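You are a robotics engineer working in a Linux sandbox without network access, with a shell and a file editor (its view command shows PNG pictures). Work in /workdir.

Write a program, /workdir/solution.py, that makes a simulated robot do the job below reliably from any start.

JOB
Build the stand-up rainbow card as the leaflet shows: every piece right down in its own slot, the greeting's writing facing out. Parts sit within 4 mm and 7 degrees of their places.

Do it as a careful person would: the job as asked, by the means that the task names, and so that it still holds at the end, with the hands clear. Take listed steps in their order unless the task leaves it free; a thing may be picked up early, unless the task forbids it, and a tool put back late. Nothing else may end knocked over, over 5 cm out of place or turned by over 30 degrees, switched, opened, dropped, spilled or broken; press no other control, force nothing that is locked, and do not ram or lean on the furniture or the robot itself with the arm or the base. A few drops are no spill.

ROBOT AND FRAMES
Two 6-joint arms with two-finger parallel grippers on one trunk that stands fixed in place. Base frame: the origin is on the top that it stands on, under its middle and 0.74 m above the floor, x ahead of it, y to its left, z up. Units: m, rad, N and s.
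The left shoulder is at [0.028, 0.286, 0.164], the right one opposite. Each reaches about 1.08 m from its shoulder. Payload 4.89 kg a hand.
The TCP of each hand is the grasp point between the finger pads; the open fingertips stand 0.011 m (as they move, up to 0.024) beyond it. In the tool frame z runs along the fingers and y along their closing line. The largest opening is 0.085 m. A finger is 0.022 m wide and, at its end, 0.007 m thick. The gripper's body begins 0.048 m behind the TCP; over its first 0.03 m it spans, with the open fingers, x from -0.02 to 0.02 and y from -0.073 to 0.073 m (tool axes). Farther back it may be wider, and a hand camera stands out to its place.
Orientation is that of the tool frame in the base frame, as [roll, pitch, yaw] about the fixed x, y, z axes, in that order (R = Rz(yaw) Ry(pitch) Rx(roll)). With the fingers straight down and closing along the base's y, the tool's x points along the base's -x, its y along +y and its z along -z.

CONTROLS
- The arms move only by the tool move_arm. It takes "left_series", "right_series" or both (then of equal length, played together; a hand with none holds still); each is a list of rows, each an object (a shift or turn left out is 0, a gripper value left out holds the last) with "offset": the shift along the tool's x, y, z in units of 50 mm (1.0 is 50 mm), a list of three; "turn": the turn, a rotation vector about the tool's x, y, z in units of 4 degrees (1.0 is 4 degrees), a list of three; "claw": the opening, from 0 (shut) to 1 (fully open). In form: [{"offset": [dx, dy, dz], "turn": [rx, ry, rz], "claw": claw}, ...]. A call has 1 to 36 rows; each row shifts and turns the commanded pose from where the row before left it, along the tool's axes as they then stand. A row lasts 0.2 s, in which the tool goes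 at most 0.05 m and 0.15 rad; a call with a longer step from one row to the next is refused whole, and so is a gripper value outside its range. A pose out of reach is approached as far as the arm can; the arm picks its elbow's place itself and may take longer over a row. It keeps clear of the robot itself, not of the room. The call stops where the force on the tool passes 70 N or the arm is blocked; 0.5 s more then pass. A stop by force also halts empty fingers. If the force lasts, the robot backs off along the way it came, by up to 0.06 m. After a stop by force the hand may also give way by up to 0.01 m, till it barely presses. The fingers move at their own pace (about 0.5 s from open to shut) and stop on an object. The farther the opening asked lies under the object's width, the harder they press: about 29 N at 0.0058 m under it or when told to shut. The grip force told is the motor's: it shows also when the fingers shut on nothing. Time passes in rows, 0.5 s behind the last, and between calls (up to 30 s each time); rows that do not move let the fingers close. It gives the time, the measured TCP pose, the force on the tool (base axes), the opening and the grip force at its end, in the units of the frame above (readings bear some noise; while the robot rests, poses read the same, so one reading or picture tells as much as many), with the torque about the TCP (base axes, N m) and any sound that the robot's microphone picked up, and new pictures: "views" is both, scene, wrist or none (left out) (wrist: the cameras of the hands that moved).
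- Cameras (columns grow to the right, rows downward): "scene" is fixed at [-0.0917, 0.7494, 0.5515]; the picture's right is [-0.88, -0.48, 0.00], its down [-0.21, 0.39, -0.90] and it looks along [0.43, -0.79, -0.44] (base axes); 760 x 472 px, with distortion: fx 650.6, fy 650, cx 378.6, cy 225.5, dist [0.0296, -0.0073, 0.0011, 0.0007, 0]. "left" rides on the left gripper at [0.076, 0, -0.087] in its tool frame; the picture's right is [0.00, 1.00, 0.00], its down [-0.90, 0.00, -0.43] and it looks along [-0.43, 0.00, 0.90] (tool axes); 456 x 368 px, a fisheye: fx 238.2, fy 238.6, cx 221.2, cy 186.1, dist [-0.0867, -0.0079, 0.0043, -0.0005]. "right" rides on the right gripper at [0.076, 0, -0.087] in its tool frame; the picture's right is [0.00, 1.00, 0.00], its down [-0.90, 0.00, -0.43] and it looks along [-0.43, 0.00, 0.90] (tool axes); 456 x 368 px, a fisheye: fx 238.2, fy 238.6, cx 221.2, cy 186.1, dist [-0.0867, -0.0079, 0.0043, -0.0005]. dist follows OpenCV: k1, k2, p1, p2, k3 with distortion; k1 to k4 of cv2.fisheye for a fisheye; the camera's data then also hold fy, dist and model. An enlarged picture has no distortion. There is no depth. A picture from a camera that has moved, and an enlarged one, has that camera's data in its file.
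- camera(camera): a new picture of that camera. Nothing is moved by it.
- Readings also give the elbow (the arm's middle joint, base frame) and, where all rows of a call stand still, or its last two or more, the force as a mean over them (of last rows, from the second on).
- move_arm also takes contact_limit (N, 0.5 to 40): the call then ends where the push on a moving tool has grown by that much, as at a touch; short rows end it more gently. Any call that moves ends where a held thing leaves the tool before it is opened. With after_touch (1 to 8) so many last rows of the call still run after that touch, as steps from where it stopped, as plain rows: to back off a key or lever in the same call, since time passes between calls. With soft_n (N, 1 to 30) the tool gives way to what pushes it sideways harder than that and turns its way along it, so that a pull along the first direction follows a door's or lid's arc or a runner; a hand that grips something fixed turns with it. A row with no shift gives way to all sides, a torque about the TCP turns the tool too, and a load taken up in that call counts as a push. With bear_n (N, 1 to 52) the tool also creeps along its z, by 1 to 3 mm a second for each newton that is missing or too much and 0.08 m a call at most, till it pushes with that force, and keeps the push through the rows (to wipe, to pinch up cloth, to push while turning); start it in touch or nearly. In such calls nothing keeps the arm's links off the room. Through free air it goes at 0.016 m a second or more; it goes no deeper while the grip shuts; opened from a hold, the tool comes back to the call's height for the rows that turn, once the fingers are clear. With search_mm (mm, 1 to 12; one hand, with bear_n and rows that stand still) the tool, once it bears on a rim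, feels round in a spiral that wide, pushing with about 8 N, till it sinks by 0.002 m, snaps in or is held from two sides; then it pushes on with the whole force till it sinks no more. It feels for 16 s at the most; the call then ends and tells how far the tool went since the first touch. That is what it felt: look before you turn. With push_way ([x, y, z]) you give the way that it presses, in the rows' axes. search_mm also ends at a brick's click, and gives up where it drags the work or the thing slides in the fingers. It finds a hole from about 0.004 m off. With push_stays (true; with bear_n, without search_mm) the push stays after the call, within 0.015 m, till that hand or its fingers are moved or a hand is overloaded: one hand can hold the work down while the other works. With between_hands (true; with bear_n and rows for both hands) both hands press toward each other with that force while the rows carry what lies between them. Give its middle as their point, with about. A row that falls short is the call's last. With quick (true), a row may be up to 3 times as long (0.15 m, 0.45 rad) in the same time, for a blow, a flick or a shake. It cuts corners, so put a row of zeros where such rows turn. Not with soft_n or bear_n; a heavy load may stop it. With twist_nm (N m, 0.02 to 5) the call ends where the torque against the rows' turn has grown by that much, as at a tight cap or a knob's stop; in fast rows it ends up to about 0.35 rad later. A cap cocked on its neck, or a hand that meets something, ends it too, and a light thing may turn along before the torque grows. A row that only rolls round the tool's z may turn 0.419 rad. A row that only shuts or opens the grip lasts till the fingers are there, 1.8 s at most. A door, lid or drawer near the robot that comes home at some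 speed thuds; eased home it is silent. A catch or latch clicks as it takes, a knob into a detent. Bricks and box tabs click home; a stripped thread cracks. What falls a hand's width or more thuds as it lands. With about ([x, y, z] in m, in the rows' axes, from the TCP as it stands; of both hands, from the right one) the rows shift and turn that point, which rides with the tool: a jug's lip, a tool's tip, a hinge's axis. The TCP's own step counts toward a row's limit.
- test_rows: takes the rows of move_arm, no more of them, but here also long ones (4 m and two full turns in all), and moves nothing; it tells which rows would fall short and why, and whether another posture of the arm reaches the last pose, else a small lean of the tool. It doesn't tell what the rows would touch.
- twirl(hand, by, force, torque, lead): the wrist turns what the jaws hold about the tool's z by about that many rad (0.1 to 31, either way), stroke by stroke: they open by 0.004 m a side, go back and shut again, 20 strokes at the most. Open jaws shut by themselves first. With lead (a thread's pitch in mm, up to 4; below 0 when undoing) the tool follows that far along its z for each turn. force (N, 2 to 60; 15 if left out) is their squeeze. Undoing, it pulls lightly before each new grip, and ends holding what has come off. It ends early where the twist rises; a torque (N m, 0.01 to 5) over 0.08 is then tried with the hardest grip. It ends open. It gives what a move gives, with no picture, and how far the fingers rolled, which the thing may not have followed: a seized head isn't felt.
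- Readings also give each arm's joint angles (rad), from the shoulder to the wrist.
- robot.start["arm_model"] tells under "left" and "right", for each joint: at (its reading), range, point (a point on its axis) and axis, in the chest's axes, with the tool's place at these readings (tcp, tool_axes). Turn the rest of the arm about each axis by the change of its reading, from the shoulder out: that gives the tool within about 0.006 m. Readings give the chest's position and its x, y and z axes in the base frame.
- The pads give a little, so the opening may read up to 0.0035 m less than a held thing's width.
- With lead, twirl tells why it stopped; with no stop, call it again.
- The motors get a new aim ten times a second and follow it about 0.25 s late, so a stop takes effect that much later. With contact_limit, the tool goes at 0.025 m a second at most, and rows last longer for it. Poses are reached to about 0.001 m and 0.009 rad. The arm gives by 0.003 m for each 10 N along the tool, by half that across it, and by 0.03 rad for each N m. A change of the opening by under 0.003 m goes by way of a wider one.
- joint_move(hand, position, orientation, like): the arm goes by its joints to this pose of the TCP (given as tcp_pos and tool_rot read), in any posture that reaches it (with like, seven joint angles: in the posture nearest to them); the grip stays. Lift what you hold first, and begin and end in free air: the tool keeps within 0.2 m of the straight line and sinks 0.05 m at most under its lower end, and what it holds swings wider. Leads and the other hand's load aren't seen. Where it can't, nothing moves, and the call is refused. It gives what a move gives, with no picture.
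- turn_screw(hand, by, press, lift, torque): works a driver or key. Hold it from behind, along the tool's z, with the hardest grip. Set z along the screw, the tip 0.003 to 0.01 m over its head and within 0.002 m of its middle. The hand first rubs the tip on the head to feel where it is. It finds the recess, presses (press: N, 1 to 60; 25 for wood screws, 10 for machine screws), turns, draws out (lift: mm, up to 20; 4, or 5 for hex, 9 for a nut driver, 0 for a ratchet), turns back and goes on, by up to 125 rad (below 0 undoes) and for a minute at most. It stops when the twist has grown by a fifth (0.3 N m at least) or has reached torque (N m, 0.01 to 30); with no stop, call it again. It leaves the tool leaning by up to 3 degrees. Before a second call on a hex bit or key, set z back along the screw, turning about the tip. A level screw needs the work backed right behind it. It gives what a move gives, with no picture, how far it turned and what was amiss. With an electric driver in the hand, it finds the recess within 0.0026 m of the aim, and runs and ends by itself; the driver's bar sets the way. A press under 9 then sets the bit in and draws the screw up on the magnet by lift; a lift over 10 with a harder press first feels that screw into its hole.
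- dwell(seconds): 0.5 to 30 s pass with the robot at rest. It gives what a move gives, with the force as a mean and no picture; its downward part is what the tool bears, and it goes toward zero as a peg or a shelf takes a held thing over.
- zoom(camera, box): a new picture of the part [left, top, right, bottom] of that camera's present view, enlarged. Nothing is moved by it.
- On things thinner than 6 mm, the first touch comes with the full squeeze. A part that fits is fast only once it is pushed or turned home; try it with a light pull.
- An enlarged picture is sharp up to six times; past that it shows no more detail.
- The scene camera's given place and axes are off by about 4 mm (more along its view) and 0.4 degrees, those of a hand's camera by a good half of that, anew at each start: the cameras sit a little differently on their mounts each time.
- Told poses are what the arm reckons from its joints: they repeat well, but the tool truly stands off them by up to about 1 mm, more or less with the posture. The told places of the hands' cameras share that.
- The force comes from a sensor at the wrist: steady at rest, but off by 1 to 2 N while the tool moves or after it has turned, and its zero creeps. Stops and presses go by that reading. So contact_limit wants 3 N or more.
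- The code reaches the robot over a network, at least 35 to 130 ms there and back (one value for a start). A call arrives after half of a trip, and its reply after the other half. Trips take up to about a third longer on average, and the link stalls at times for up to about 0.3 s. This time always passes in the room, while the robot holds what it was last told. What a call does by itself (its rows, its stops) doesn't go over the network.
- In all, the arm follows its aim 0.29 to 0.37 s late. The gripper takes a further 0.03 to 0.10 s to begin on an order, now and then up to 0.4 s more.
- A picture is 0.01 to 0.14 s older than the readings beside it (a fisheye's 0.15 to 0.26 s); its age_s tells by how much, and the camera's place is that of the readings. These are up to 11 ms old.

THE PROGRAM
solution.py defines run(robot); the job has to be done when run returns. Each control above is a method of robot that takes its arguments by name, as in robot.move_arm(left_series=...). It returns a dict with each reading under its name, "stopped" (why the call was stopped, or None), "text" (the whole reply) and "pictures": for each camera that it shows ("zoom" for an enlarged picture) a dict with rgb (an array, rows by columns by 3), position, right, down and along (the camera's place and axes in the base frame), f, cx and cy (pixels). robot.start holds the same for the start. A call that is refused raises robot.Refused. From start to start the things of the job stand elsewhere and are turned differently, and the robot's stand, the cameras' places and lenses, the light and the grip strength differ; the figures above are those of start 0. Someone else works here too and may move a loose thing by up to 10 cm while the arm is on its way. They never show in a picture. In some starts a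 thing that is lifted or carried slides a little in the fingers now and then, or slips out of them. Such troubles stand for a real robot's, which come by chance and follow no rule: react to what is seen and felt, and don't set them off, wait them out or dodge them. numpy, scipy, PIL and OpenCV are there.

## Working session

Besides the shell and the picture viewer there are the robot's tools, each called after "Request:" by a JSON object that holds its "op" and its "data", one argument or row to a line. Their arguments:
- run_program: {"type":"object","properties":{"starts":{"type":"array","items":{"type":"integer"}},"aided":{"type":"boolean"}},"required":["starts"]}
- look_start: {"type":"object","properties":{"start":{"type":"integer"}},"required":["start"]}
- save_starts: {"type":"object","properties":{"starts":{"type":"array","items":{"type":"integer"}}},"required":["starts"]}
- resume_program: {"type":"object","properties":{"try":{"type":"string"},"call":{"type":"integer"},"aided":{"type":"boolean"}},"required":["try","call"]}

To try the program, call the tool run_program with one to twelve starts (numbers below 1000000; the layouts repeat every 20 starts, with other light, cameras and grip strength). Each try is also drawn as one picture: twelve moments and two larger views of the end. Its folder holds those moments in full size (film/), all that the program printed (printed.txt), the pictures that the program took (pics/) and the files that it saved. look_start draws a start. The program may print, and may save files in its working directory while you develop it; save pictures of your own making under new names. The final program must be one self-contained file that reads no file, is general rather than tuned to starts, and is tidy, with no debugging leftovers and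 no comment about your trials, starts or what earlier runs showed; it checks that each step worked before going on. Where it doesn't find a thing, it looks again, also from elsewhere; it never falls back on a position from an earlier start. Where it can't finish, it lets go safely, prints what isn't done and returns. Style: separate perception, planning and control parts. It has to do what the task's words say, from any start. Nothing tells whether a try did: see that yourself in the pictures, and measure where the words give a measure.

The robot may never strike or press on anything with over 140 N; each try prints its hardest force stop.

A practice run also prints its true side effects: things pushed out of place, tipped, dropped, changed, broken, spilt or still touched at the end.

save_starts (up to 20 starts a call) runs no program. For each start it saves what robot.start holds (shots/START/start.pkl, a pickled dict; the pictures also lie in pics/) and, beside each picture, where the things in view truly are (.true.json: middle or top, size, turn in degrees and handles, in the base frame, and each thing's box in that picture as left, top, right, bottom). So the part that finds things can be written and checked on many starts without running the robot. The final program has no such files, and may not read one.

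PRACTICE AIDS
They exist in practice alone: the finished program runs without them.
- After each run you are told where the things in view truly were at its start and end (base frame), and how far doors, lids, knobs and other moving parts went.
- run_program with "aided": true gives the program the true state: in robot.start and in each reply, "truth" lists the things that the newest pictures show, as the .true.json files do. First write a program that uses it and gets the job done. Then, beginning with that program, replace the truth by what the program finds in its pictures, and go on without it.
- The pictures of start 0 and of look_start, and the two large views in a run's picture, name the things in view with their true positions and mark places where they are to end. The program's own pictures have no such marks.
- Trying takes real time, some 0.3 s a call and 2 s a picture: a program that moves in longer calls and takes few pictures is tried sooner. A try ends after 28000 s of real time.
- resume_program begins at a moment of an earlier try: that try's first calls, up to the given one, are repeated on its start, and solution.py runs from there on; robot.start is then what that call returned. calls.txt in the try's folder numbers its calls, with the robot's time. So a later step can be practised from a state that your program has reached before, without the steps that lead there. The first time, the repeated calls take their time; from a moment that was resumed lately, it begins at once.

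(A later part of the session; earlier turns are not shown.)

```bash
cd /workdir && cat src/e_job.py
```

```text
# ======================================================================================
# The job
# ======================================================================================

ATTEMPTS = 7
OVERVIEWS = ((0.40, 0.22), (0.48, 0.15), (0.42, 0.40))
CALIBRATION_VIEWS = ((0, 50, 220, -120), (50, -20, 110, -120), (0, 30, 110, 0),
                     (60, 0, 220, 0), (-20, -50, 220, 120), (40, 20, 110, 120))


class Builder:
    def __init__(self, robot):
        chest = np.array(robot.start["chest position"])
        self.robot = robot
        self.kit = Kit()
        self.arms = {hand: Arm(robot, hand) for hand in HANDS}
        self.models = {hand: Kinematics(robot.start["arm_model"][hand], chest) for hand in HANDS}
        self.last_hand = "right"

    def room(self, ignored=None):
        return Surroundings(self.kit, self.models, ignored)

    # ---- moving about

    def park(self, arm, spots):
        """Takes the arm to the first of these poses that it can get to. False if there is none."""
        room = self.room()
        for spot in spots:
            path = room.route(arm.hand, arm.aim, spot, arm.gap, arm.load)
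            if path and not arm.objection(path):
                return arm.follow(path, rest=0)
        return False

    def withdraw(self, arm):
        return self.park(arm, self.room().parking_spots(arm.hand, [self.arms[OTHER[arm.hand]].aim], 0.03))

    def clear_way(self, arm, goal, gap, ignored=None, onward=()):
        """A route to above the goal from which the arm can go down and onward; None if there is none.

        The other arm is parked if it is in the way.
        """
        other, room = self.arms[OTHER[arm.hand]], self.room(ignored)
        choice, spares = 0, [0.03, 0.06, 0.10]
        for _ in range(6):
            path = room.route(arm.hand, arm.aim, goal, gap, arm.load, choice=choice)
            if path is None:
                break
            whole = [*ending_at(path, goal), *onward]
            if room.arm_clearance(arm.hand, whole, [other.aim]) < spares[0]:
                spots = room.parking_spots(other.hand, whole, spares[0])
                if spots and not self.park(other, spots) and self.withdraw(arm):
                    self.park(other, spots)
                    continue
            objection = arm.objection(whole)
            if not objection:
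                return path
            if "other arm" in objection and len(spares) > 1:
                del spares[0]
            else:
                choice += 1
        return None

    def travel(self, arm, goal, gap=None, ignored=None):
        """Goes to above the goal."""
        path = self.clear_way(arm, goal, gap or arm.gap, ignored)
        if path is None:
            raise Trouble("there is no free way")
        if not arm.follow(path, gap=gap, rest=3):
            raise Trouble(f"the arm did not arrive ({arm.stopped})")

    def go_to(self, arm, goal, gap=None):
        """Goes right to the goal. False if there is none, or no way to it."""
        path = goal is not None and self.clear_way(arm, goal, gap or arm.gap)
        return bool(path) and arm.follow(ending_at(path, goal), gap=gap, rest=3)

    # ---- finding things

    def find(self, arm, wide_view, board, centre, reach, slack=1.0):
        """Searches for a board and checks each likely place in an enlarged picture."""
        known = [other for other in self.kit.boards if other is not board and other.pose is not None]
        for guesses in search_board(wide_view, board, centre, reach, known):
            view = arm.look_at([board.faces(guess) for guess in guesses], margin=0.12)
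            closer = next(search_board(view, board, guesses[0][:2, 3], 0.05, known), [])
            frame = locate_board(view, board, self.kit.pieces, closer or guesses, slack)
            if frame is not None:
                board.pose = frame
                return True
        return False

    def overview(self, x, y):
        """Takes both hands high over the table, y to each side, and yields each arm with its view."""
        for arm in sorted(self.arms.values(), key=lambda arm: self.models[arm.hand].side * arm.aim[1, 3]):
            model = self.models[arm.hand]
            up, spot = raised(arm.aim, 0.42 - arm.aim[2, 3]), looking_down((x, model.side * y, 0.42))
            if all(board.pose is not None for board in self.kit.boards):
                self.go_to(arm, spot, PICK_GAP)
            else:
                arm.follow(line(arm.aim, up) + (model.sweep(up, spot) or line(up, spot)), gap=PICK_GAP, rest=3)
        for arm in self.arms.values():
            yield arm, arm.look_wide()

    def survey(self):
        """Finds the three boards from high up, looking again from other places if need be."""
        for place in OVERVIEWS:
            for arm, view in self.overview(*place):
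                cast = table_white(view)
                arm.white, view.rgb = arm.white * cast, view.rgb / np.float32(cast)
                for board in self.kit.boards:
                    if board.pose is None:
                        self.find(arm, view, board, (0.3, view.eye[1]), 0.3, slack=6)
            if all(board.pose is not None for board in self.kit.boards):
                return
        raise Trouble("not found: " + ", ".join(board.name for board in self.kit.boards if board.pose is None))

    def sight(self, arm, board, slack=1.0):
        """Looks at a board where it was. Returns the view, or None if the board doesn't show there."""
        view = arm.look_at(board.faces(board.pose))
        frame, _ = fit_board(view, board, board.pose, self.kit.pieces, slack)
        frame, support = fit_board(view, board, frame, self.kit.pieces, slack)
        if support < 0.8:
            nearby = locate_board(view, board, self.kit.pieces, [board.pose], slack)
            if nearby is not None:
                frame = nearby
            elif support < 0.6:
                return None
        board.pose = frame
        return view

    def find_again(self, arm, board, slack=1.0):
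        """Searches for a board that has been moved, from ever higher up."""
        for height in (0.0, 0.30, 0.45):
            if height > arm.aim[2, 3]:
                arm.glide(raised(arm.aim, height - arm.aim[2, 3]), rest=3)
            if self.find(arm, arm.look_wide(), board, board.pose[:2, 3], 0.15, slack):
                return
        raise Trouble(f"the {board.name} is not seen")

    def come_to(self, arm, board, goal, slack=1.0, **options):
        """Travels to goal(), a pose over the board, anew if the board turns out to have moved.

        Returns the last view of the board.
        """
        for attempt in range(5):
            expected = goal()
            self.travel(arm, expected, **options)
            view = self.sight(arm, board, slack)
            if view is None:
                self.find_again(arm, board, slack)
                continue
            if arm.piece:
                arm.hold = inv(arm.tool) @ fit_edge_on(view, arm.piece, arm.tool @ arm.hold)
            if np.linalg.norm(goal()[:3, 3] - arm.aim[:3, 3]) < 5 * MM:
                return view
            above = raised(goal(), max(arm.aim[2, 3] - goal()[2, 3], 0))
            if not arm.follow(line(arm.aim, above) + line(above, goal(), 25 * MM), rest=3):
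                raise Trouble(f"the arm did not get down ({arm.stopped})")
            close_view = self.sight(arm, board, slack)
            if close_view or attempt >= 2:
                return close_view or view
        raise Trouble(f"the {board.name} keeps moving")

    def calibrate(self, arm):
        """Finds how the camera sits on the hand, by looking at the base with the wrist turned."""
        base = self.kit.base
        for _ in range(3):
            tools, sightings = [], []
            for *offset, roll in CALIBRATION_VIEWS:
                spot = self.room().viewpoint(arm.hand, base.pose[:3, 3], np.array(offset) * MM, roll * DEG)
                if spot is None:
                    continue
                direct = self.models[arm.hand].sweep(arm.aim, spot)
                if not (tools and direct and self.room().is_free(arm.hand, direct, arm.gap, margin=10 * MM)):
                    direct = ending_at(self.clear_way(arm, spot, arm.gap), spot)
                if not (direct and arm.follow(direct, rest=3)):
                    continue
                view = self.sight(arm, base, slack=20)
                if view is None:
                    self.find_again(arm, base, slack=20)
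                    break
                tools.append(view.tool)
                sightings.append(inv(view.pose) @ base.pose)
            if len(tools) >= 4:
                mount, misfit = solve_mount(tools, sightings)
                if misfit < 6:
                    arm.mount, base.pose = mount, tools[-1] @ mount @ sightings[-1] if view else base.pose
                    return
        raise Trouble(f"the {arm.hand} camera's place could not be measured")

    def measure_hold(self, arm):
        """Shows the held piece's face to the other hand's camera, to learn how it sits in the fingers."""
        watcher, side = self.arms[OTHER[arm.hand]], self.models[arm.hand].side
        for yaw in sorted((0, np.pi), key=lambda yaw: -np.cos(yaw) * arm.aim[0, 0]):
            self.travel(arm, looking_down((0.36, side * 0.08, 0.42), yaw))
            self.travel(watcher, pose((0.36, -side * 0.08, 0.44), (side * 64 * DEG, 0, 0))
                        @ looking_down((0, 0, 0), -side * np.pi / 2))
            fingers = apply(arm.tool, [(0, 0, -15 * MM)])
            view = watcher.look_at(np.vstack([*arm.piece.faces(arm.tool @ arm.hold), fingers]), margin=0.1)
            hold, support = fit_face_on(view, arm.piece, arm.tool, arm.hold)
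            if support > 0.5:
                arm.hold = hold
                return
        raise Trouble("its place in the fingers could not be measured")

    def views_around(self, point):
        """Enlarged pictures of a place from three sides."""
        views = []
        for hand in sorted(HANDS, key=lambda hand: abs(np.linalg.norm(point - self.models[hand].origin) - 0.45)):
            for roll in (-120, 0, 120):
                spot = self.room().viewpoint(hand, point, (0.03, 0.11, 0.23), roll * DEG)
                if len(views) < 3 and self.go_to(self.arms[hand], spot):
                    views.append(self.arms[hand].look_at(ground_grid(point, 0.12, 0.12, point[2])))
        return views

    def find_fallen(self, piece):
        """Searches for a lost piece, from several places if need be, and notes where it is."""
        def promise(patch):
            return min(patch[1], 1e-3) / (0.1 + np.linalg.norm(patch[0][:2] - piece.last_known[:2, 3]))

        checked = []
        for place in OVERVIEWS:
            patches = [(np.r_[piece.last_known[:2, 3], BOARD_HEIGHT], 2e-4)]
            for _, view in self.overview(*place):
                patches += colour_patches(view, piece, self.kit, self.room().leaflet_foot)
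            points = (point for point, _ in sorted(patches, key=promise, reverse=True)
                      if all(np.linalg.norm(point - old) > 0.05 for old in checked))
            for point in itertools.islice(points, 3):
                checked.append(point)
                views = self.views_around(point)
                frame = locate_loose(views, piece, self.kit, point) if len(views) > 1 else None
                if frame is not None:
                    return piece.found(frame)
        raise Trouble("it has fallen and is not seen")

    # ---- taking a piece

    def choose_grip(self, piece, tried):
        """The best grip not yet tried, and whether it can put the piece in without the other hand."""
        room = self.room(ignored=piece)

        def untried_first(grips):
            return sorted(grips, key=lambda grip: sum(
                grip.hand == old.hand and np.allclose(grip.on_piece, old.on_piece) for old in tried))

        for grip in untried_first(direct_grips(piece, room, self.last_hand)):
            taken, placed = piece.pose @ grip.on_piece, piece.goal.seat() @ grip.on_piece
            carry = ending_at(room.route(grip.hand, taken, placed, THICKNESS, (piece, inv(grip.on_piece))), placed)
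            if carry and self.clear_way(self.arms[grip.hand], taken, PICK_GAP, piece, [taken] * 2 + carry):
                return grip, True
        for grip in untried_first(relay_grips(piece, room)):
            if self.clear_way(self.arms[grip.hand], piece.pose @ grip.on_piece, grip.width + LOOSE_PLAY, piece):
                return grip, False
        raise Trouble("no hand can take it there")

    def grasp_standing(self, arm, piece, grip):
        """Pinches a piece that stands in a slot. Returns the tool's pose at which it did."""
        def pinch():
            return piece.pose @ grip.on_piece

        clear = piece.height + FINGERTIP + 12 * MM - grip.on_piece[2, 3]
        self.come_to(arm, piece.slot.board, lambda: raised(pinch(), clear), gap=PICK_GAP, ignored=piece)
        above = raised(pinch(), clear - 5 * MM)
        if not arm.follow([arm.aim_for(tool) for tool in [above] + line(above, pinch(), 5 * MM)], limit=4):
            raise Trouble("the fingers met something")
        tool = arm.tool
        arm.grasp(THICKNESS)
        return tool

    def grasp_fallen(self, arm, piece, grip):
        """Pinches a loose piece; by its edges, with the fingertips on what it lies on."""
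        by_edges = grip.width > THICKNESS
        pinch = piece.pose @ grip.on_piece
        if not self.go_to(arm, backed_off(pinch, LOOSE_APPROACH), grip.width + LOOSE_PLAY):
            raise Trouble("there is no free way")
        arrived = (arm.glide(backed_off(pinch, 6 * MM), step=4 * MM, limit=4, rest=0)
                   and arm.glide(backed_off(pinch, -8 * MM * by_edges), step=1.5 * MM, limit=4))
        if (inv(pinch) @ arm.tool)[2, 3] < -6 * MM:
            raise Trouble("the fingers met something")
        arm.grasp(grip.width, bearing=3 if by_edges and not arrived else None)
        return arm.tool

    def pick(self, piece, grip):
        """Takes a piece and lifts it clear. Returns the arm that holds it."""
        arm, slot, rest = self.arms[grip.hand], piece.slot, piece.pose
        self.last_hand = grip.hand
        tool = (self.grasp_standing if slot else self.grasp_fallen)(arm, piece, grip)
        error = twist(inv(piece.pose @ grip.on_piece) @ tool)
        arm.piece, arm.hold = piece, inv(grip.on_piece @ pose(error[:3] * (1, 0, 1), error[3:] * (0, 1, 0)))
        piece.lose(rest)
        if not arm.glide(raised(arm.aim, LIFT_OUT), step=4 * MM, limit=8, rest=0):
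            arm.glide(tool, step=2 * MM, limit=12)
            arm.release(grip.width + 6 * MM)
            piece.slot = slot
            raise Trouble("it does not come free")
        return arm

    def hand_over(self, giver):
        """Passes the held piece to the other hand, in a grip that can put it in. Returns that arm."""
        piece, taker, room = giver.piece, self.arms[OTHER[giver.hand]], self.room()
        giving, gap = Grip(giver.hand, inv(giver.hold), giver.gap), THICKNESS + 2 * LOOSE_PLAY
        for grip in receiving_grips(giving, placing_grips(piece, room), room):
            meeting, load = meeting_pose(giving, grip), (piece, inv(grip.on_piece))
            pinch = meeting @ grip.on_piece
            waiting = backed_off(pinch, 0.14)
            if not (room.route(taker.hand, pinch, piece.goal.seat() @ grip.on_piece, THICKNESS, load)
                    and self.go_to(taker, waiting, gap) and self.go_to(giver, meeting @ giving.on_piece)
                    and np.allclose(taker.aim, waiting, atol=0.02) and not taker.objection(line(waiting, pinch))):
                continue
            if taker.glide(backed_off(pinch, LOOSE_APPROACH)) and taker.glide(pinch, step=4 * MM, limit=4):
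                with contextlib.suppress(Trouble):
                    taker.grasp(THICKNESS)
                    giver.release(giver.gap + LOOSE_PLAY)
                    taker.piece, taker.hold = load
            empty = giver if taker.piece else taker
            empty.glide(backed_off(empty.aim, 0.14))
            if taker.piece:
                self.measure_hold(taker)
                return taker
        raise Trouble("it could not be passed to the other hand")

    # ---- putting a piece in

    def align(self, arm, target):
        """Brings the held piece's foot to the target; the arm takes small steps only from afar."""
        for attempt in range(6):
            error = twist(inv(target) @ arm.tool @ arm.hold)
            sideways = abs(error[1]) + arm.piece.half_foot * abs(error[5])
            if max(sideways / 0.3, abs(error[0]) / 0.4, abs(error[2]) / 1.0) < MM * (1 + 0.2 * attempt):
                break
            tilt = error[3:5] * (np.abs(error[3:5]) > 0.008)
            gain = 1.0 if attempt == 0 else 0.6
            goal = target @ pose(-gain * error[:3], -gain * np.r_[tilt, error[5]]) @ inv(target) @ arm.aim
            aside = target @ pose((2 * MM, 2 * MM, 4 * MM), (0, 0, 0.02)) @ inv(target) @ goal
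            if not arm.follow(line(arm.aim, aside, 5 * MM) + [aside] + line(aside, goal, 3 * MM), limit=3.5):
                return False
        return True

    def insert(self, arm, slot):
        """Lowers the held piece till it bears or the fingers run out of room. Returns the way left."""
        def remaining():
            return (inv(slot.seat()) @ arm.tool @ arm.hold)[2, 3]

        free = arm.force[2]
        stop = self.room().release_height(arm.hand, slot.seat() @ inv(arm.hold))
        ending = [(stop / MM, 2, 6, 2.5)] if stop else [(2, 2.5, 6, 2.5), (-1.5, 1, 10, 1.0), (-3, 1, 10, 1.0)]
        for height, step, limit, bearing in [(13.5, 1.5, 4, 1.8), (10, 1, 8, 2.5)] + ending:
            arrived = arm.glide(raised(arm.aim, height * MM - remaining()), step=step * MM, limit=limit)
            if not arrived or arm.force[2] - free > bearing:
                break
        return remaining()

    def press_down(self, arm, piece):
        """Presses on a standing piece's top with the shut fingertips, and feels that it is right down."""
        top = apply(piece.pose, (0, 0, piece.height))
        corner = np.array([-11 * MM * np.clip(10 * arm.aim[2, 0], -1, 1), 0, FINGERTIP])

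        def aim_at(height):
            return pose(top + (0, 0, height) - apply(arm.tool, corner)) @ arm.aim

        if not arm.glide(aim_at(SLOT_DEPTH + 3 * MM), gap=0.0, step=20 * MM, rest=3):
            raise Trouble("the hand does not get over it")
        for force in (6, 14):
            if arm.glide(aim_at(2 * MM), step=2 * MM, limit=force):
                arm.glide(aim_at(-6 * MM), step=MM, limit=force)
            down = arm.stopped and abs(apply(arm.tool, corner)[2] - top[2]) < 2 * MM
            arm.glide(aim_at(SLOT_DEPTH + 3 * MM), step=10 * MM)
            if down:
                return
        raise Trouble("it was not felt to be right down")

    def press_again(self, piece):
        """Presses a piece that is in its slot down from straight above."""
        for grip in placing_grips(piece, self.room(ignored=piece)):
            def above():
                return raised(piece.pose @ grip.on_piece, piece.height + 0.045 - grip.on_piece[2, 3])

            arm = self.arms[grip.hand]
            if self.clear_way(arm, above(), RELEASE_GAP):
                self.come_to(arm, piece.slot.board, above, gap=RELEASE_GAP)
                return self.press_down(arm, piece)
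        raise Trouble("no hand can press it down")

    def place(self, arm, slot):
        """Puts the held piece right down into the slot and lets go of it."""
        piece = arm.piece

        def hover():
            return raised(slot.seat(), LIFT_OUT + 12 * MM) @ inv(arm.hold)

        shifts = [(0, 0), (0, 0), (1, 0), (-1, 0), (0, 0.8), (0, -0.8), (2, 0), (-2, 0)]
        for tries in (2, 2, 6, 8, 8):
            self.come_to(arm, slot.board, hover)
            for x, y in shifts[:tries]:
                aligned = self.align(arm, slot.seat() @ pose((x * MM, y * MM, SLOT_DEPTH + 2.5 * MM)))
                remaining = self.insert(arm, slot) if aligned else np.inf
                if remaining < 7 * MM:
                    return self.let_go(arm, slot, remaining)
                arm.glide(raised(arm.aim, hover()[2, 3] - arm.aim[2, 3]), step=4 * MM, rest=3)
                if remaining > SLOT_DEPTH + 1.5 * MM or self.sight(arm, slot.board) is None:
                    break
            self.measure_hold(arm)
        raise Trouble("it does not go into its slot")

    def let_go(self, arm, slot, remaining):
        """Leaves the piece in the slot. Unless it was felt and is seen right down, it is pressed down."""
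        piece, pinch = arm.piece, apply(inv(arm.hold), (0, 0, FINGERTIP))
        clear = piece.height + FINGERTIP + 18 * MM - inv(arm.hold)[2, 3]
        arm.release()
        piece.slot = slot
        arm.glide(raised(arm.aim, clear), step=10 * MM)
        if slot is piece.goal:
            view = self.sight(arm, slot.board)
            felt = abs(remaining) < 1.2 * MM and abs(pinch[0]) < 40 * MM
            if not (felt and view and piece_support(view, piece, piece.pose) > 0.6):
                self.press_down(arm, piece)

    def check_writing(self):
        """Looks at the banner's faces. If the writing shows at the back, the banner has to come out."""
        banner = self.kit.banner
        for side, hand, yaw in itertools.product((-1, 1), (self.last_hand, OTHER[self.last_hand]), (0, np.pi)):
            arm = self.arms[hand]
            heading = np.arctan2(arm.aim[1, 0], arm.aim[0, 0]) + yaw
            if not self.go_to(arm, looking_down(apply(banner.pose, (0, side * 0.1, 0.13)), heading)):
                continue
            seen = self.sight(arm, self.kit.base)
            ink = ink_share(arm.look_at(banner.faces(banner.pose)), banner.pose) if seen else None
            if ink is None or (side < 0 and ink < 0.1):
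                continue
            if side > 0 and ink > 0.1:
                banner.slot, banner.loose = None, banner.pose @ HALF_TURN
            return
        print("The banner's writing could not be made out.")

    def lay_down(self, arm):
        """Lowers the held piece onto a free part of the table and lets go of it."""
        spots = self.room().table_spots(arm.hand, arm.aim, arm.gap, arm.load)
        any(self.go_to(arm, spot) for spot in itertools.islice(spots, 5))
        lowest = apply(arm.tool @ arm.hold, arm.piece.points)[:, 2].min()
        arm.glide(raised(arm.aim, -lowest), step=3 * MM, limit=4)
        arm.piece.lose(arm.tool @ arm.hold)
        arm.release(arm.gap + LOOSE_PLAY)
        arm.glide(raised(arm.aim, 0.06), step=10 * MM)

    # ---- the whole card

    def empty_hands(self):
        """Puts what a hand still holds back into its rack, or else on the table."""
        for arm in self.arms.values():
            with contextlib.suppress(Trouble):
                if arm.piece and arm.hold[2, 2] < -0.5:
                    self.place(arm, arm.piece.home)
            with contextlib.suppress(Trouble):
                if arm.piece:
                    self.lay_down(arm)

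    def install(self, piece):
        """Gets one piece into its slot, beginning again from where it is when a step goes wrong."""
        tried = []
        for attempt in range(ATTEMPTS):
            try:
                if piece.pose is None:
                    self.find_fallen(piece)
                if piece.slot is piece.goal:
                    self.press_again(piece)
                else:
                    grip, direct = self.choose_grip(piece, tried)
                    tried.append(grip)
                    arm = self.pick(piece, grip)
                    self.place(arm if direct else self.hand_over(arm), piece.goal)
                if piece is self.kit.banner:
                    self.check_writing()
                if piece.slot is piece.goal:
                    return
            except Trouble as trouble:
                print(f"The {piece.name}: {trouble}.")
                self.empty_hands()
                if piece.pose is not None and (attempt % 2 or not piece.slot):
                    piece.lose(piece.pose)
        raise Trouble(f"the {piece.name} could not be put in")

    def build(self):
        to_do = list(self.kit.pieces)
        try:
            self.survey()
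            for arm in self.arms.values():
                self.calibrate(arm)
            while to_do:
                self.install(to_do[0])
                del to_do[0]
        except Trouble as trouble:
            print(f"Stopped: {trouble}. Not done: {', '.join(piece.name for piece in to_do)}.")
        else:
            print("The card is built.")
        if all(board.pose is not None for board in self.kit.boards):
            for hand in (self.last_hand, OTHER[self.last_hand]):
                with contextlib.suppress(Trouble):
                    self.withdraw(self.arms[hand])


def run(robot):
    Builder(robot).build()
```

```bash
cd /workdir && cat src/b_see.py
```

```text
# ======================================================================================
# Perception
# ======================================================================================

NOMINAL_MOUNT = pose((0.076, 0, -0.0875), (0, -25.5 * DEG, 0)) @ pose(turn=(0, 0, 90 * DEG))
FINGERTIP = 24 * MM
UNSEEN = 0.35


def fingertip(gap):
    """How far the fingertips stand beyond the TCP; they swing back on their links as they open."""
    return FINGERTIP - 57 * MM + np.sqrt((57.2 * MM) ** 2 - (gap / 2 - 5 * MM) ** 2)


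def gripper_prisms(gap):
    """The hand in its tool frame, as rows of (x from, x to, z from, z to, half y at each z)."""
    g = gap / 2 / MM
    return MM * np.array([(-11, 11, 12, 24, g + 6.5, g + 6.5),
                          (-11, 11, -19, 12, g + 12.5, g + 12.5),
                          (-11, 11, -59, -19, 62 + g / 2, g + 28),
                          (-11, 11, -92, -59, 48, 64 + g / 2),
                          (-20, 20, -78, -19, 24, g + 15),
                          (-58, 38, -150, -78, 40, 40),
                          (38, 98, -128, -78, 22, 22)])


def finger_solids(tool, gap):
    return [[apply(tool, [(x0, -y, z), (x1, -y, z), (x1, y, z), (x0, y, z)]) for y, z in ((y0, z0), (y1, z1))]
            for x0, x1, z0, z1, y0, y1 in gripper_prisms(gap)[:3]]


class View:
    """A hand camera's picture and pose, with the state of that hand.

    `white` is the colour that this camera gives to grey.
    """

    def __init__(self, picture, frame, white, tool, gap, load=None):
        self.pose, self.tool, self.gap = frame, tool, gap
        self.held = [load[0].faces(tool @ load[1])] if load else []
        self.rgb = picture["rgb"].astype(np.float32) / np.float32(white)
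        self.focal = np.array([picture["f"], picture.get("fy", picture["f"])])
        self.centre = np.array([picture["cx"], picture["cy"]]) - 0.5
        self.fisheye = picture["dist"] if picture.get("model") == "fisheye" else None

    @property
    def eye(self):
        return self.pose[:3, 3]

    def pixel_size(self, frame):
        return np.linalg.norm(self.eye - frame[:3, 3]) / self.focal[0]

    def evened(self):
        """The picture with its dark parts brightened, so that edges count alike in light and shade."""
        return 16 * np.sqrt(self.rgb + 4)

    def project(self, points):
        local = (points - self.eye) @ self.pose[:3, :3]
        if self.fisheye is None:
            scale = 1 / np.maximum(local[..., 2], 1e-3)
        else:
            radius = np.hypot(local[..., 0], local[..., 1]) + 1e-9
            angle = np.arctan2(radius, local[..., 2])
            scale = angle * np.polyval([*self.fisheye[::-1], 1], angle ** 2) / radius
        return self.centre + self.focal * local[..., :2] * scale[..., None]

    def silhouette(self, solids):
        """Where one of these solids is, each given by two end faces."""
        mask = np.zeros(self.rgb.shape[:2], np.uint8)
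        for faces in solids:
            first, second = (np.clip(self.project(face), -2e4, 2e4).round().astype(np.int32) for face in faces)
            sides = np.stack([first, np.roll(first, 1, 0), np.roll(second, 1, 0), second], axis=1)
            for polygon in (first, second, *sides):
                cv2.fillPoly(mask, [polygon], 1)
        return mask

    def covered_by(self, solids, margin=1):
        """Where the hand or one of these solids is."""
        return grown(self.silhouette([*solids, *finger_solids(self.tool, self.gap)]), margin)

    def without(self, solids):
        """The picture with NaN on the hand and on these solids."""
        return np.where(self.covered_by(solids)[..., None], np.float32("nan"), self.rgb)


def grown(mask, pixels):
    return cv2.dilate(mask, np.ones((2 * pixels + 1,) * 2, np.uint8)) > 0


def sample(image, pixels):
    """The image at a 2D array of pixel positions; NaN outside it."""
    return cv2.remap(image, pixels.astype(np.float32), None, cv2.INTER_LINEAR,
                     borderMode=cv2.BORDER_CONSTANT, borderValue=(np.nan,) * 3)


def hue(rgb):
    """Colour without its brightness."""
    return rgb / (np.sum(rgb, axis=-1, keepdims=True) + 1e-6)


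def likeness(rgb, colour):
    """About 1 where the hue is that of this colour, 0 where it is grey or another."""
    wanted, seen = hue(colour) - 1 / 3, hue(rgb + 5) - 1 / 3
    share = seen @ wanted / (wanted @ wanted)
    return np.clip(2 * share - 0.4, 0, 1) * np.clip(5 * (unit(seen) @ unit(wanted)) - 3.3, 0, 1)


def ground_grid(centre, reach, spacing, height):
    steps = np.arange(-reach, reach + spacing / 2, spacing)
    x, y = np.meshgrid(centre[0] + steps, centre[1] + steps)
    return np.dstack([x, y, np.full_like(x, height)])


def table_white(view):
    """The camera's colour cast, from the commonest hue on the table top under it."""
    hues = hue(sample(cv2.blur(view.rgb, (5, 5)), view.project(ground_grid((0.25, 0), 0.25, 0.01, 0))))
    hues = hues[np.isfinite(hues).all(axis=-1)]
    near = cdist(hues, hues) < 0.015
    return 3 * hues[near[np.argmax(near.sum(axis=1))]].mean(axis=0)


def search_board(view, board, centre, reach, known=()):
    """The places where a board's shape fits a top view best, each as rough poses four ways round."""
    spacing, border = 2.5 * MM, 15 * MM
    radius = np.linalg.norm(board.size / 2 + border)
    grid = ground_grid(centre, reach + radius, spacing, BOARD_HEIGHT)
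    seen = sample(view.without(other.faces(other.pose) for other in known), view.project(grid))
    top_view = np.nan_to_num(likeness(seen, board.colour), nan=0.2).astype(np.float32)
    patch = ground_grid((0, 0), round(radius / spacing) * spacing, spacing, 0)
    yaws = np.arange(0, 180, 2) * DEG
    scores = []
    for yaw in yaws:
        beyond = (np.abs(apply(pose(turn=(0, 0, -yaw)), patch)[..., :2]) - board.size / 2).max(axis=-1)
        inside = (beyond < 0) * (0.3 + (beyond > -border))
        outside = (beyond > 0) & (beyond < border)
        template = inside / inside.sum() - outside / outside.sum()
        scores.append(cv2.matchTemplate(top_view, template.astype(np.float32), cv2.TM_CCORR))
    scores = np.array(scores)
    middles = grid[len(patch) // 2:, len(patch) // 2:][:scores.shape[1], :scores.shape[2]]
    for _ in range(2):
        if scores.max() < 0.25:
            return
        _, row, column = np.unravel_index(scores.argmax(), scores.shape)
        near = np.linalg.norm(middles - middles[row, column], axis=-1) < 0.09
        local, guesses = scores[:, near], []
        for _ in range(2):
            k, place = np.unravel_index(local.argmax(), local.shape)
            guesses += [pose(middles[near][place], (0, 0, yaws[k] - turn)) for turn in (0, np.pi)]
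            local[np.cos(2 * (yaws - yaws[k])) > 0] = -1
        yield guesses
        scores[:, near] = 0


def board_edges(board, eye):
    """Points, tangents and normals (away from its colour) of a board's edges that this eye can see."""
    def rectangle(middle, size):
        for axis, sign in itertools.product((0, 1), (1, -1)):
            normal, along = sign * np.eye(3)[axis], np.eye(3)[1 - axis]
            half = size[1 - axis] / 2 - 1.5 * MM
            stations = np.linspace(-half, half, max(3, int(half / (2 * MM))))
            yield middle + normal * size[axis] / 2 + np.outer(stations, along), along, normal

    edges = [(points, along, -normal) for slot in board.slots
             for points, along, normal in rectangle((slot.x, slot.y, 0), (slot.length, board.slot_width))]
    for points, along, normal in rectangle((0, 0, 0), board.size):
        side_width = (eye - points[0]) @ normal * BOARD_HEIGHT / (eye[2] + BOARD_HEIGHT)
        if not 0.8 * MM < side_width < 6 * MM:  # the two edges of a narrow side can't be told apart
            edges.append((points - (0, 0, BOARD_HEIGHT * (side_width > 0)), along, normal))
    return np.hstack([np.broadcast_arrays(*edge) for edge in edges])


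def across_edges(view, points, tangents, normals):
    """The pixels of edge points, and there the unit directions across the edges."""
    pixels = view.project(points)
    across = unit(view.project(points + 1e-4 * tangents) - pixels)[:, ::-1] * (1, -1)
    outward = np.sum((view.project(points + 1e-4 * normals) - pixels) * across, axis=1)
    return pixels, across * np.sign(outward)[:, None]


def peaks(strength, steps):
    """For each row, where its greatest value lies and how great it is; 0 if it lies at an end."""
    best = np.nan_to_num(strength[:, 1:-1]).argmax(axis=1) + 1
    before, peak, after = (strength[np.arange(len(best)), best + k] for k in (-1, 0, 1))
    found = (peak >= before) & (peak >= after)
    shift = (before - after) / (2 * np.minimum(before - 2 * peak + after, -1e-9))
    return steps[best] + np.where(found, shift, 0) * (steps[1] - steps[0]), np.where(found, peak, 0)


def edge_strength(slope):
    """A one-channel image has to fall outward at an edge; a colour image may change in any way."""
    return -slope if slope.ndim == 2 else np.linalg.norm(slope, axis=2)


def search_edges(view, edges, frames, axes, step, image, masked):
    """Which of the frames, shifted up to 12 steps along two of its axes, puts the edges on the image's."""
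    points, tangents, normals = edges[:, ::edges.shape[1] // 150 + 1]
    scale = step / view.pixel_size(frames[0])
    blurred = cv2.GaussianBlur(image, (0, 0), 0.8 * scale)
    blurred[np.isnan(masked[..., 0])] = np.nan
    shifts = step * np.array(list(itertools.product(range(-12, 13), repeat=2))) @ np.eye(3)[list(axes)]
    best, best_score = frames[0], -np.inf
    for frame in frames:
        placed, turn = apply(frame, points), frame[:3, :3].T
        across = across_edges(view, placed, tangents @ turn, normals @ turn)[1] * scale / 2
        pixels = view.project(placed + (shifts @ turn)[:, None])
        slope = sample(blurred, pixels + across) - sample(blurred, pixels - across)
        scores = np.nansum(np.tanh(edge_strength(slope) / 12), axis=1)
        if scores.max() > best_score:
            best, best_score = frame @ pose(shifts[scores.argmax()]), scores.max()
    return best


def fit_edges(view, edges, frame, spans, image, masked, prior):
    """Moves a frame until its edges lie on those of the image, searched within shrinking spans.

    Returns the frame, and which of the edge points are visible and which agree with it.
    """
    points, tangents, normals = edges
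    for span in spans:
        turn = frame[:3, :3].T
        pixels, across = across_edges(view, apply(frame, points), tangents @ turn, normals @ turn)
        steps = np.arange(-span - 1.5, span + 1.6, 0.5)
        lines = pixels[:, None] + steps[:, None] * across[:, None]
        slope = ndimage.gaussian_filter1d(sample(image, lines), 2.0, axis=1, order=1, mode="nearest")
        offset, strength = peaks(edge_strength(slope)[:, 2:-2], steps[2:-2])
        visible = np.isfinite(sample(masked[..., 0], lines)[:, np.abs(steps) < 2.1]).all(axis=1)
        used = visible & (strength > 0.7)
        agree = np.zeros(len(points), bool)
        if used.sum() < 12:
            break
        found = (pixels + offset[:, None] * across)[used]

        def errors(moved):
            return np.sum((view.project(apply(moved, points[used])) - found) * across[used], axis=1)

        def residuals(change):
            moved = frame @ pose(change[:3], change[3:])
            error = errors(moved) / (span / 4)
            return np.r_[np.sign(error) * np.sqrt(np.log1p(error ** 2)), prior(moved)]

        change = least_squares(residuals, np.zeros(6), x_scale=1e-3, max_nfev=20).x
        frame = frame @ pose(change[:3], change[3:])
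        agree[used] = np.abs(errors(frame)) < 0.6 * span
    return frame, visible, agree


def held_near(guess, centre, spreads):
    """A prior for fit_edges: shifts (mm) and turns (mrad) about a point of the frame stay this small."""
    return lambda frame: twist(pose(-centre) @ inv(guess) @ frame @ pose(centre)) / (MM * np.array(spreads))


def behind_pieces(view, board, frame, pieces):
    """The picture with NaN where the hand and the pieces hide the board, if it has this pose."""
    standing = [piece.faces(piece.slot.seat(frame if piece.slot.board is board else None))
                for piece in pieces
                if piece.slot and (piece.slot.board is board or piece.slot.board.pose is not None)]
    return view.without(standing + view.held)


def fit_board(view, board, guess, pieces, slack=1.0):
    """Refines a board's pose on its edges. Returns it with the share of the edges that agree."""
    def prior(frame):
        level = np.r_[(frame[2, 3] - BOARD_HEIGHT) / (0.4 * MM), frame[:2, 2] / 0.0006]
        return np.r_[level / slack, twist(inv(guess) @ frame) / np.repeat((0.01, 0.1), 3)]

    masked = behind_pieces(view, board, guess, pieces)
    edges = board_edges(board, apply(inv(guess), view.eye))
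    pixel = view.pixel_size(guess)
    spans = np.maximum((4, 3, 2, 1.5), np.array([5, 2.5, 1.5, 1]) * MM / pixel)
    frame, visible, agree = fit_edges(view, edges, guess, spans, view.rgb @ board.tint, masked, prior)
    ends = edges[2][:, 0] != 0
    return frame, min((agree[ends].sum() + 2) / (visible[ends].sum() + 2),
                      agree[~ends].sum() / max(visible[~ends].sum(), 50))


def fit_edge_on(view, piece, frame):
    """Corrects the plane of a held piece, which the camera of its own hand sees as a narrow strip."""
    eye = apply(inv(frame), view.eye)
    edges = piece.silhouette(eye, 1.5 * MM)
    sight_lines = (edges[0] - eye) * (1, 0, 1)
    distance = np.linalg.norm(sight_lines, axis=1)
    covers = cdist(unit(sight_lines), unit(sight_lines)) * distance < MM
    shown = ~(covers & (distance < distance[:, None] - 5 * MM)).any(axis=1)
    pinch = apply(inv(frame) @ view.tool, (0, 0, FINGERTIP - 8 * MM))
    prior = held_near(frame, pinch, (0.01, 0.15, 0.01, 2, 0.01, 2))
    return fit_edges(view, edges[:, shown], frame, (2.5, 1.5), view.evened(), view.without([]), prior)[0]


def fit_fingers(view, tool):
    """Where the other hand's shut fingers appear, seen from their flat side."""
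    side = np.sign(apply(inv(tool), view.eye)[1])
    flanks = [(MM * np.array([11 * x, 8 * side, z]), (0, 0, 1), (x, 0, 0)) for x in (-1, 1) for z in range(-10, 19)]
    spans = np.maximum(1.5, np.array([3, 1.5, 1]) * MM / view.pixel_size(tool))
    prior = held_near(tool, np.zeros(3), (2, 0.01, 0.01, 0.01, 0.5, 0.01))
    frame, _, agree = fit_edges(view, np.array(flanks).swapaxes(0, 1), tool, spans,
                                -view.evened().max(axis=2), view.without([]), prior)
    return frame if agree.mean() > 0.4 else tool


def fit_face_on(view, piece, tool, hold):
    """How a piece sits in the other hand, which shows its face. Returns that and the fit's support."""
    tool = fit_fingers(view, tool)
    guess = tool @ hold
    image, masked = view.evened(), view.without(finger_solids(tool, THICKNESS))
    edges = piece.silhouette(apply(inv(guess), view.eye), 2 * MM)
    pinch = apply(inv(hold), (0, 0, FINGERTIP - 8 * MM))
    turned = [guess @ turned_about(pinch, (0, angle, 0)) for angle in np.arange(-15, 15.1, 0.5) * DEG]
    frame = search_edges(view, edges, turned, (0, 2), MM, image, masked)
    spans = np.maximum(1.5, np.array([2.5, 1.5, 1]) * MM / view.pixel_size(guess))
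    prior = held_near(frame, pinch, (5, 0.3, 5, 0.3, 50, 0.3))
    frame, visible, agree = fit_edges(view, edges, frame, spans, image, masked, prior)
    change = twist(pose(-pinch) @ inv(guess) @ frame @ pose(pinch))
    slide = pose(change[:3] * (1, 0, 1)) @ turned_about(pinch, change[3:] * (0, 1, 0))
    return hold @ slide, agree.sum() / max(visible.sum(), len(agree) / 2)


def upper_rim(view, image, piece, frame):
    """The image's values along the visible part of a piece's upper rim, if the piece has this pose."""
    points, normals = piece.rim(2 * MM)
    eye = apply(inv(frame), view.eye)
    shown = (np.sum(unit(eye - points) * normals, axis=1) > 0.3) & (points[:, 2] > piece.height * 0.6)
    values = sample(image, view.project(apply(frame, points))[None])[0]
    return values[shown & np.isfinite(values.reshape(len(points), -1)).all(axis=1)]


def piece_support(view, piece, frame):
    """The share of a piece's upper rim that shows its colour, if the piece has this pose."""
    colours = upper_rim(view, view.without([]), piece, frame)
    wanted = hue(piece.colour)
    tolerance = 0.04 + 0.45 * np.linalg.norm(wanted - 1 / 3)
    return np.sum(np.linalg.norm(hue(colours) - wanted, axis=1) < tolerance) / max(len(colours), 4)


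def locate_board(view, board, pieces, guesses, slack=1.0):
    """The best fit of a board from rough poses; None unless it and its pieces are plainly seen."""
    best, best_score = None, 0.0
    for guess in guesses:
        turned = [guess @ pose(turn=(0, 0, angle)) for angle in np.arange(-6, 7, 1.5) * DEG]
        frame = search_edges(view, board_edges(board, apply(inv(guess), view.eye)), turned, (0, 1), 2.2 * MM,
                             view.rgb @ board.tint, behind_pieces(view, board, guess, pieces))
        frame, _ = fit_board(view, board, frame, pieces, slack)
        frame, support = fit_board(view, board, frame, pieces, slack)
        shown = np.mean([piece_support(view, piece, piece.slot.seat(frame))
                         for piece in pieces if piece.slot and piece.slot.board is board] or [1])
        if support > 0.72 and shown > 0.2 and support + shown > best_score:
            best, best_score = frame, support + shown
    return best


def ink_share(view, frame):
    """How much of the banner's face toward the camera is covered with dark writing; None if it is hidden."""
    y = np.copysign(THICKNESS / 2, apply(inv(frame), view.eye)[1])
    x, z = np.meshgrid(np.linspace(-36, 36, 150) * MM, np.linspace(21, 33, 25) * MM)
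    shade = sample(view.without([]), view.project(apply(frame, np.dstack([x, np.full_like(x, y), z])))).sum(axis=-1)
    shade = shade[np.isfinite(shade)]
    return np.mean(shade < 0.72 * np.percentile(shade, 75)) if len(shade) > x.size / 2 else None


def colour_map(view, piece, kit):
    """For each pixel, from 0 to 1, how much it looks like this loose piece."""
    rgb = cv2.GaussianBlur(view.rgb, (0, 0), 0.7) + 2
    wanted = hue(piece.colour)

    def distinct(colour):
        return np.linalg.norm(hue(colour) - wanted) > 0.07

    rivals = filter(distinct, [np.ones(3)] + [thing.colour for thing in kit.boards + kit.pieces])
    own, *others = (np.linalg.norm(hue(rgb) - hue(colour), axis=-1) for colour in (piece.colour, *rivals))
    nearest = np.min(others, axis=0)
    likely = np.clip(0.5 + 2 * (nearest - own) / (nearest + own), 0, 1)
    if not distinct(np.ones(3)):
        paleness = np.clip(rgb.min(axis=-1), 1, 255)
        window = 2 * int(min(0.07 * view.focal[0] / view.eye[2], 100)) + 1
        likely *= np.clip(5 * (paleness / cv2.medianBlur(paleness.astype(np.uint8), window) - 1.15), 0, 1)
    standing = kit.standing()
    hidden = view.covered_by(other.faces(other.pose) for other in standing)
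    likely[hidden] = np.maximum(likely[hidden], UNSEEN)
    likely[view.covered_by((other.faces(other.pose) for other in standing if not distinct(other.colour)), 3)] = UNSEEN
    return likely.astype(np.float32)


def colour_patches(view, piece, kit, far_end):
    """The middles and areas of the patches that have a piece's colour, on the table up to x = far_end."""
    spacing = 2 * MM
    grid = ground_grid(piece.last_known[:2, 3], 0.45, spacing, BOARD_HEIGHT)
    shown = sample(colour_map(view, piece, kit), view.project(grid)) > 0.55
    shown &= (grid[..., 0] > -0.03) & (grid[..., 0] < far_end)
    labels, count = ndimage.label(ndimage.binary_dilation(shown, iterations=4))
    areas = ndimage.sum_labels(shown, labels, range(1, count + 1)) * spacing ** 2
    patches = [(grid[shown & (labels == k + 1)].mean(axis=0), areas[k]) for k in np.flatnonzero(areas > 5e-5)]
    return [(middle, area) for middle, area in patches if middle[0] < far_end - 25 * MM]


def overlap(views, maps, piece, frame):
    """How well, from 0 to 1, a piece with this pose and the patches of its colour there cover each other."""
    both = either = 0
    for view, image in zip(views, maps):
        shape = view.silhouette([piece.faces(frame)])
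        near = grown(shape, int(15 * MM / view.pixel_size(frame))) & (image != np.float32(UNSEEN))
        both += np.minimum(shape, image)[near].sum()
        either += np.maximum(shape, image)[near].sum()
    return both / max(either, 100)


def locate_loose(views, piece, kit, centre):
    """The pose of a lost piece near this point, in one of its slots or not; None if it isn't there."""
    maps = [colour_map(view, piece, kit) for view in views]
    frame = fit_loose(views, maps, piece, centre)
    score = overlap(views, maps, piece, frame)
    for seat in (piece.home.seat(), piece.goal.seat()):
        rims = [upper_rim(view, image, piece, seat) for view, image in zip(views, maps)]
        rim_shown = sum(len(rim) > 8 and rim.mean() > 0.7 for rim in rims) > 1
        if rim_shown and score < max(0.6, overlap(views, maps, piece, seat) + 0.15):
            return seat
    return frame if score > 0.5 else None


def fit_loose(views, maps, piece, centre):
    """The likeliest pose of a piece that lies or leans anyhow near this point.

    Random poses are scored by the piece's colour just inside and outside its outline in all views,
    and the best of them are improved in ever smaller steps.
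    """
    rng = np.random.default_rng(0)
    rim, normals = piece.rim((piece.height + piece.half_width) / 16)

    def seen(images, points):
        return np.array([np.nan_to_num(sample(image, view.project(points)), nan=UNSEEN)
                         for view, image in zip(views, images)])

    def scores(turns, shifts, blur):
        images = [cv2.GaussianBlur(image, (0, 0), blur / view.pixel_size(pose(centre)))
                  for view, image in zip(views, maps)]
        points = np.vstack([rim - 1.2 * MM * normals, rim + (0.2 * MM + 2 * blur) * normals]) - middle
        placed = points @ turns.as_matrix().swapaxes(1, 2) + shifts[:, None]
        inside, outside = seen(images, placed).reshape(len(views), len(shifts), 2, -1).mean(axis=(0, 3)).T
        return inside - outside - 20 * np.maximum(-placed[:, :len(rim), 2].min(axis=1), 0)

    cells = np.vstack([ground_grid(centre, 0.12, 3 * MM, z) for z in np.arange(2, 150, 6) * MM])
    evidence = seen(maps, cells).prod(axis=0) + 1e-6
    cells, middle, count = cells[evidence > 0.5 * evidence.max()], rim.mean(axis=0), 30000
    tilts = rng.normal(90, np.resize((10, 60), count))
    turns = Rotation.from_euler("yxz", np.c_[rng.uniform(0, 360, count), tilts, rng.uniform(0, 360, count)], True)
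    shifts = rng.choice(cells, count) - turns.apply(rng.choice(piece.points, count) - middle)
    score = scores(turns, shifts, 5 * MM)
    for step, kept in zip(np.geomspace(6, 0.2, 24) * MM, np.geomspace(200, 3, 24).astype(int)):
        parents = np.repeat(np.argsort(-score)[:kept], 60)
        change = rng.normal(0, step, (len(parents), 6)) * np.tile(np.linspace(0, 1.5, 60), kept)[:, None]
        turns = Rotation.from_rotvec(change[:, 3:] * (2, 2, 1) / rim.std(axis=0).max()) * turns[parents]
        shifts = shifts[parents] + change[:, :3] * (1, 1, 2)
        score = scores(turns, shifts, max(0.7 * step, 0.5 * MM))
        best = score.reshape(kept, 60).argmax(axis=1) + 60 * np.arange(kept)
        turns, shifts, score = turns[best], shifts[best], score[best]
    best = score.argmax()
    return pose(shifts[best], turns[best].as_rotvec()) @ pose(-middle)


def solve_mount(tools, sightings):
    """The camera's pose on the tool, from tool poses and one board's poses in the camera's frame."""
    first = tools[0] @ NOMINAL_MOUNT @ sightings[0]
    noise = MM * np.array([0.15, 0.15, 0.2, 1.5, 1.5, 0.7])
    tolerance = MM * np.array([3, 3, 3, 4, 4, 4])

    def unpack(x):
        return NOMINAL_MOUNT @ pose(x[:3], x[3:6]), first @ pose(x[6:9], x[9:])

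    def residuals(x):
        mount, board = unpack(x)
        errors = [twist(inv(board) @ tool @ mount @ seen) / noise for tool, seen in zip(tools, sightings)]
        level = np.r_[(board[2, 3] - BOARD_HEIGHT) / (0.6 * MM), board[:2, 2] / 0.002]
        return np.r_[np.ravel(errors), level, x[:6] / tolerance]

    result = least_squares(residuals, np.zeros(12), x_scale=1e-3)
    return unpack(result.x)[0], np.abs(result.fun).max()
```

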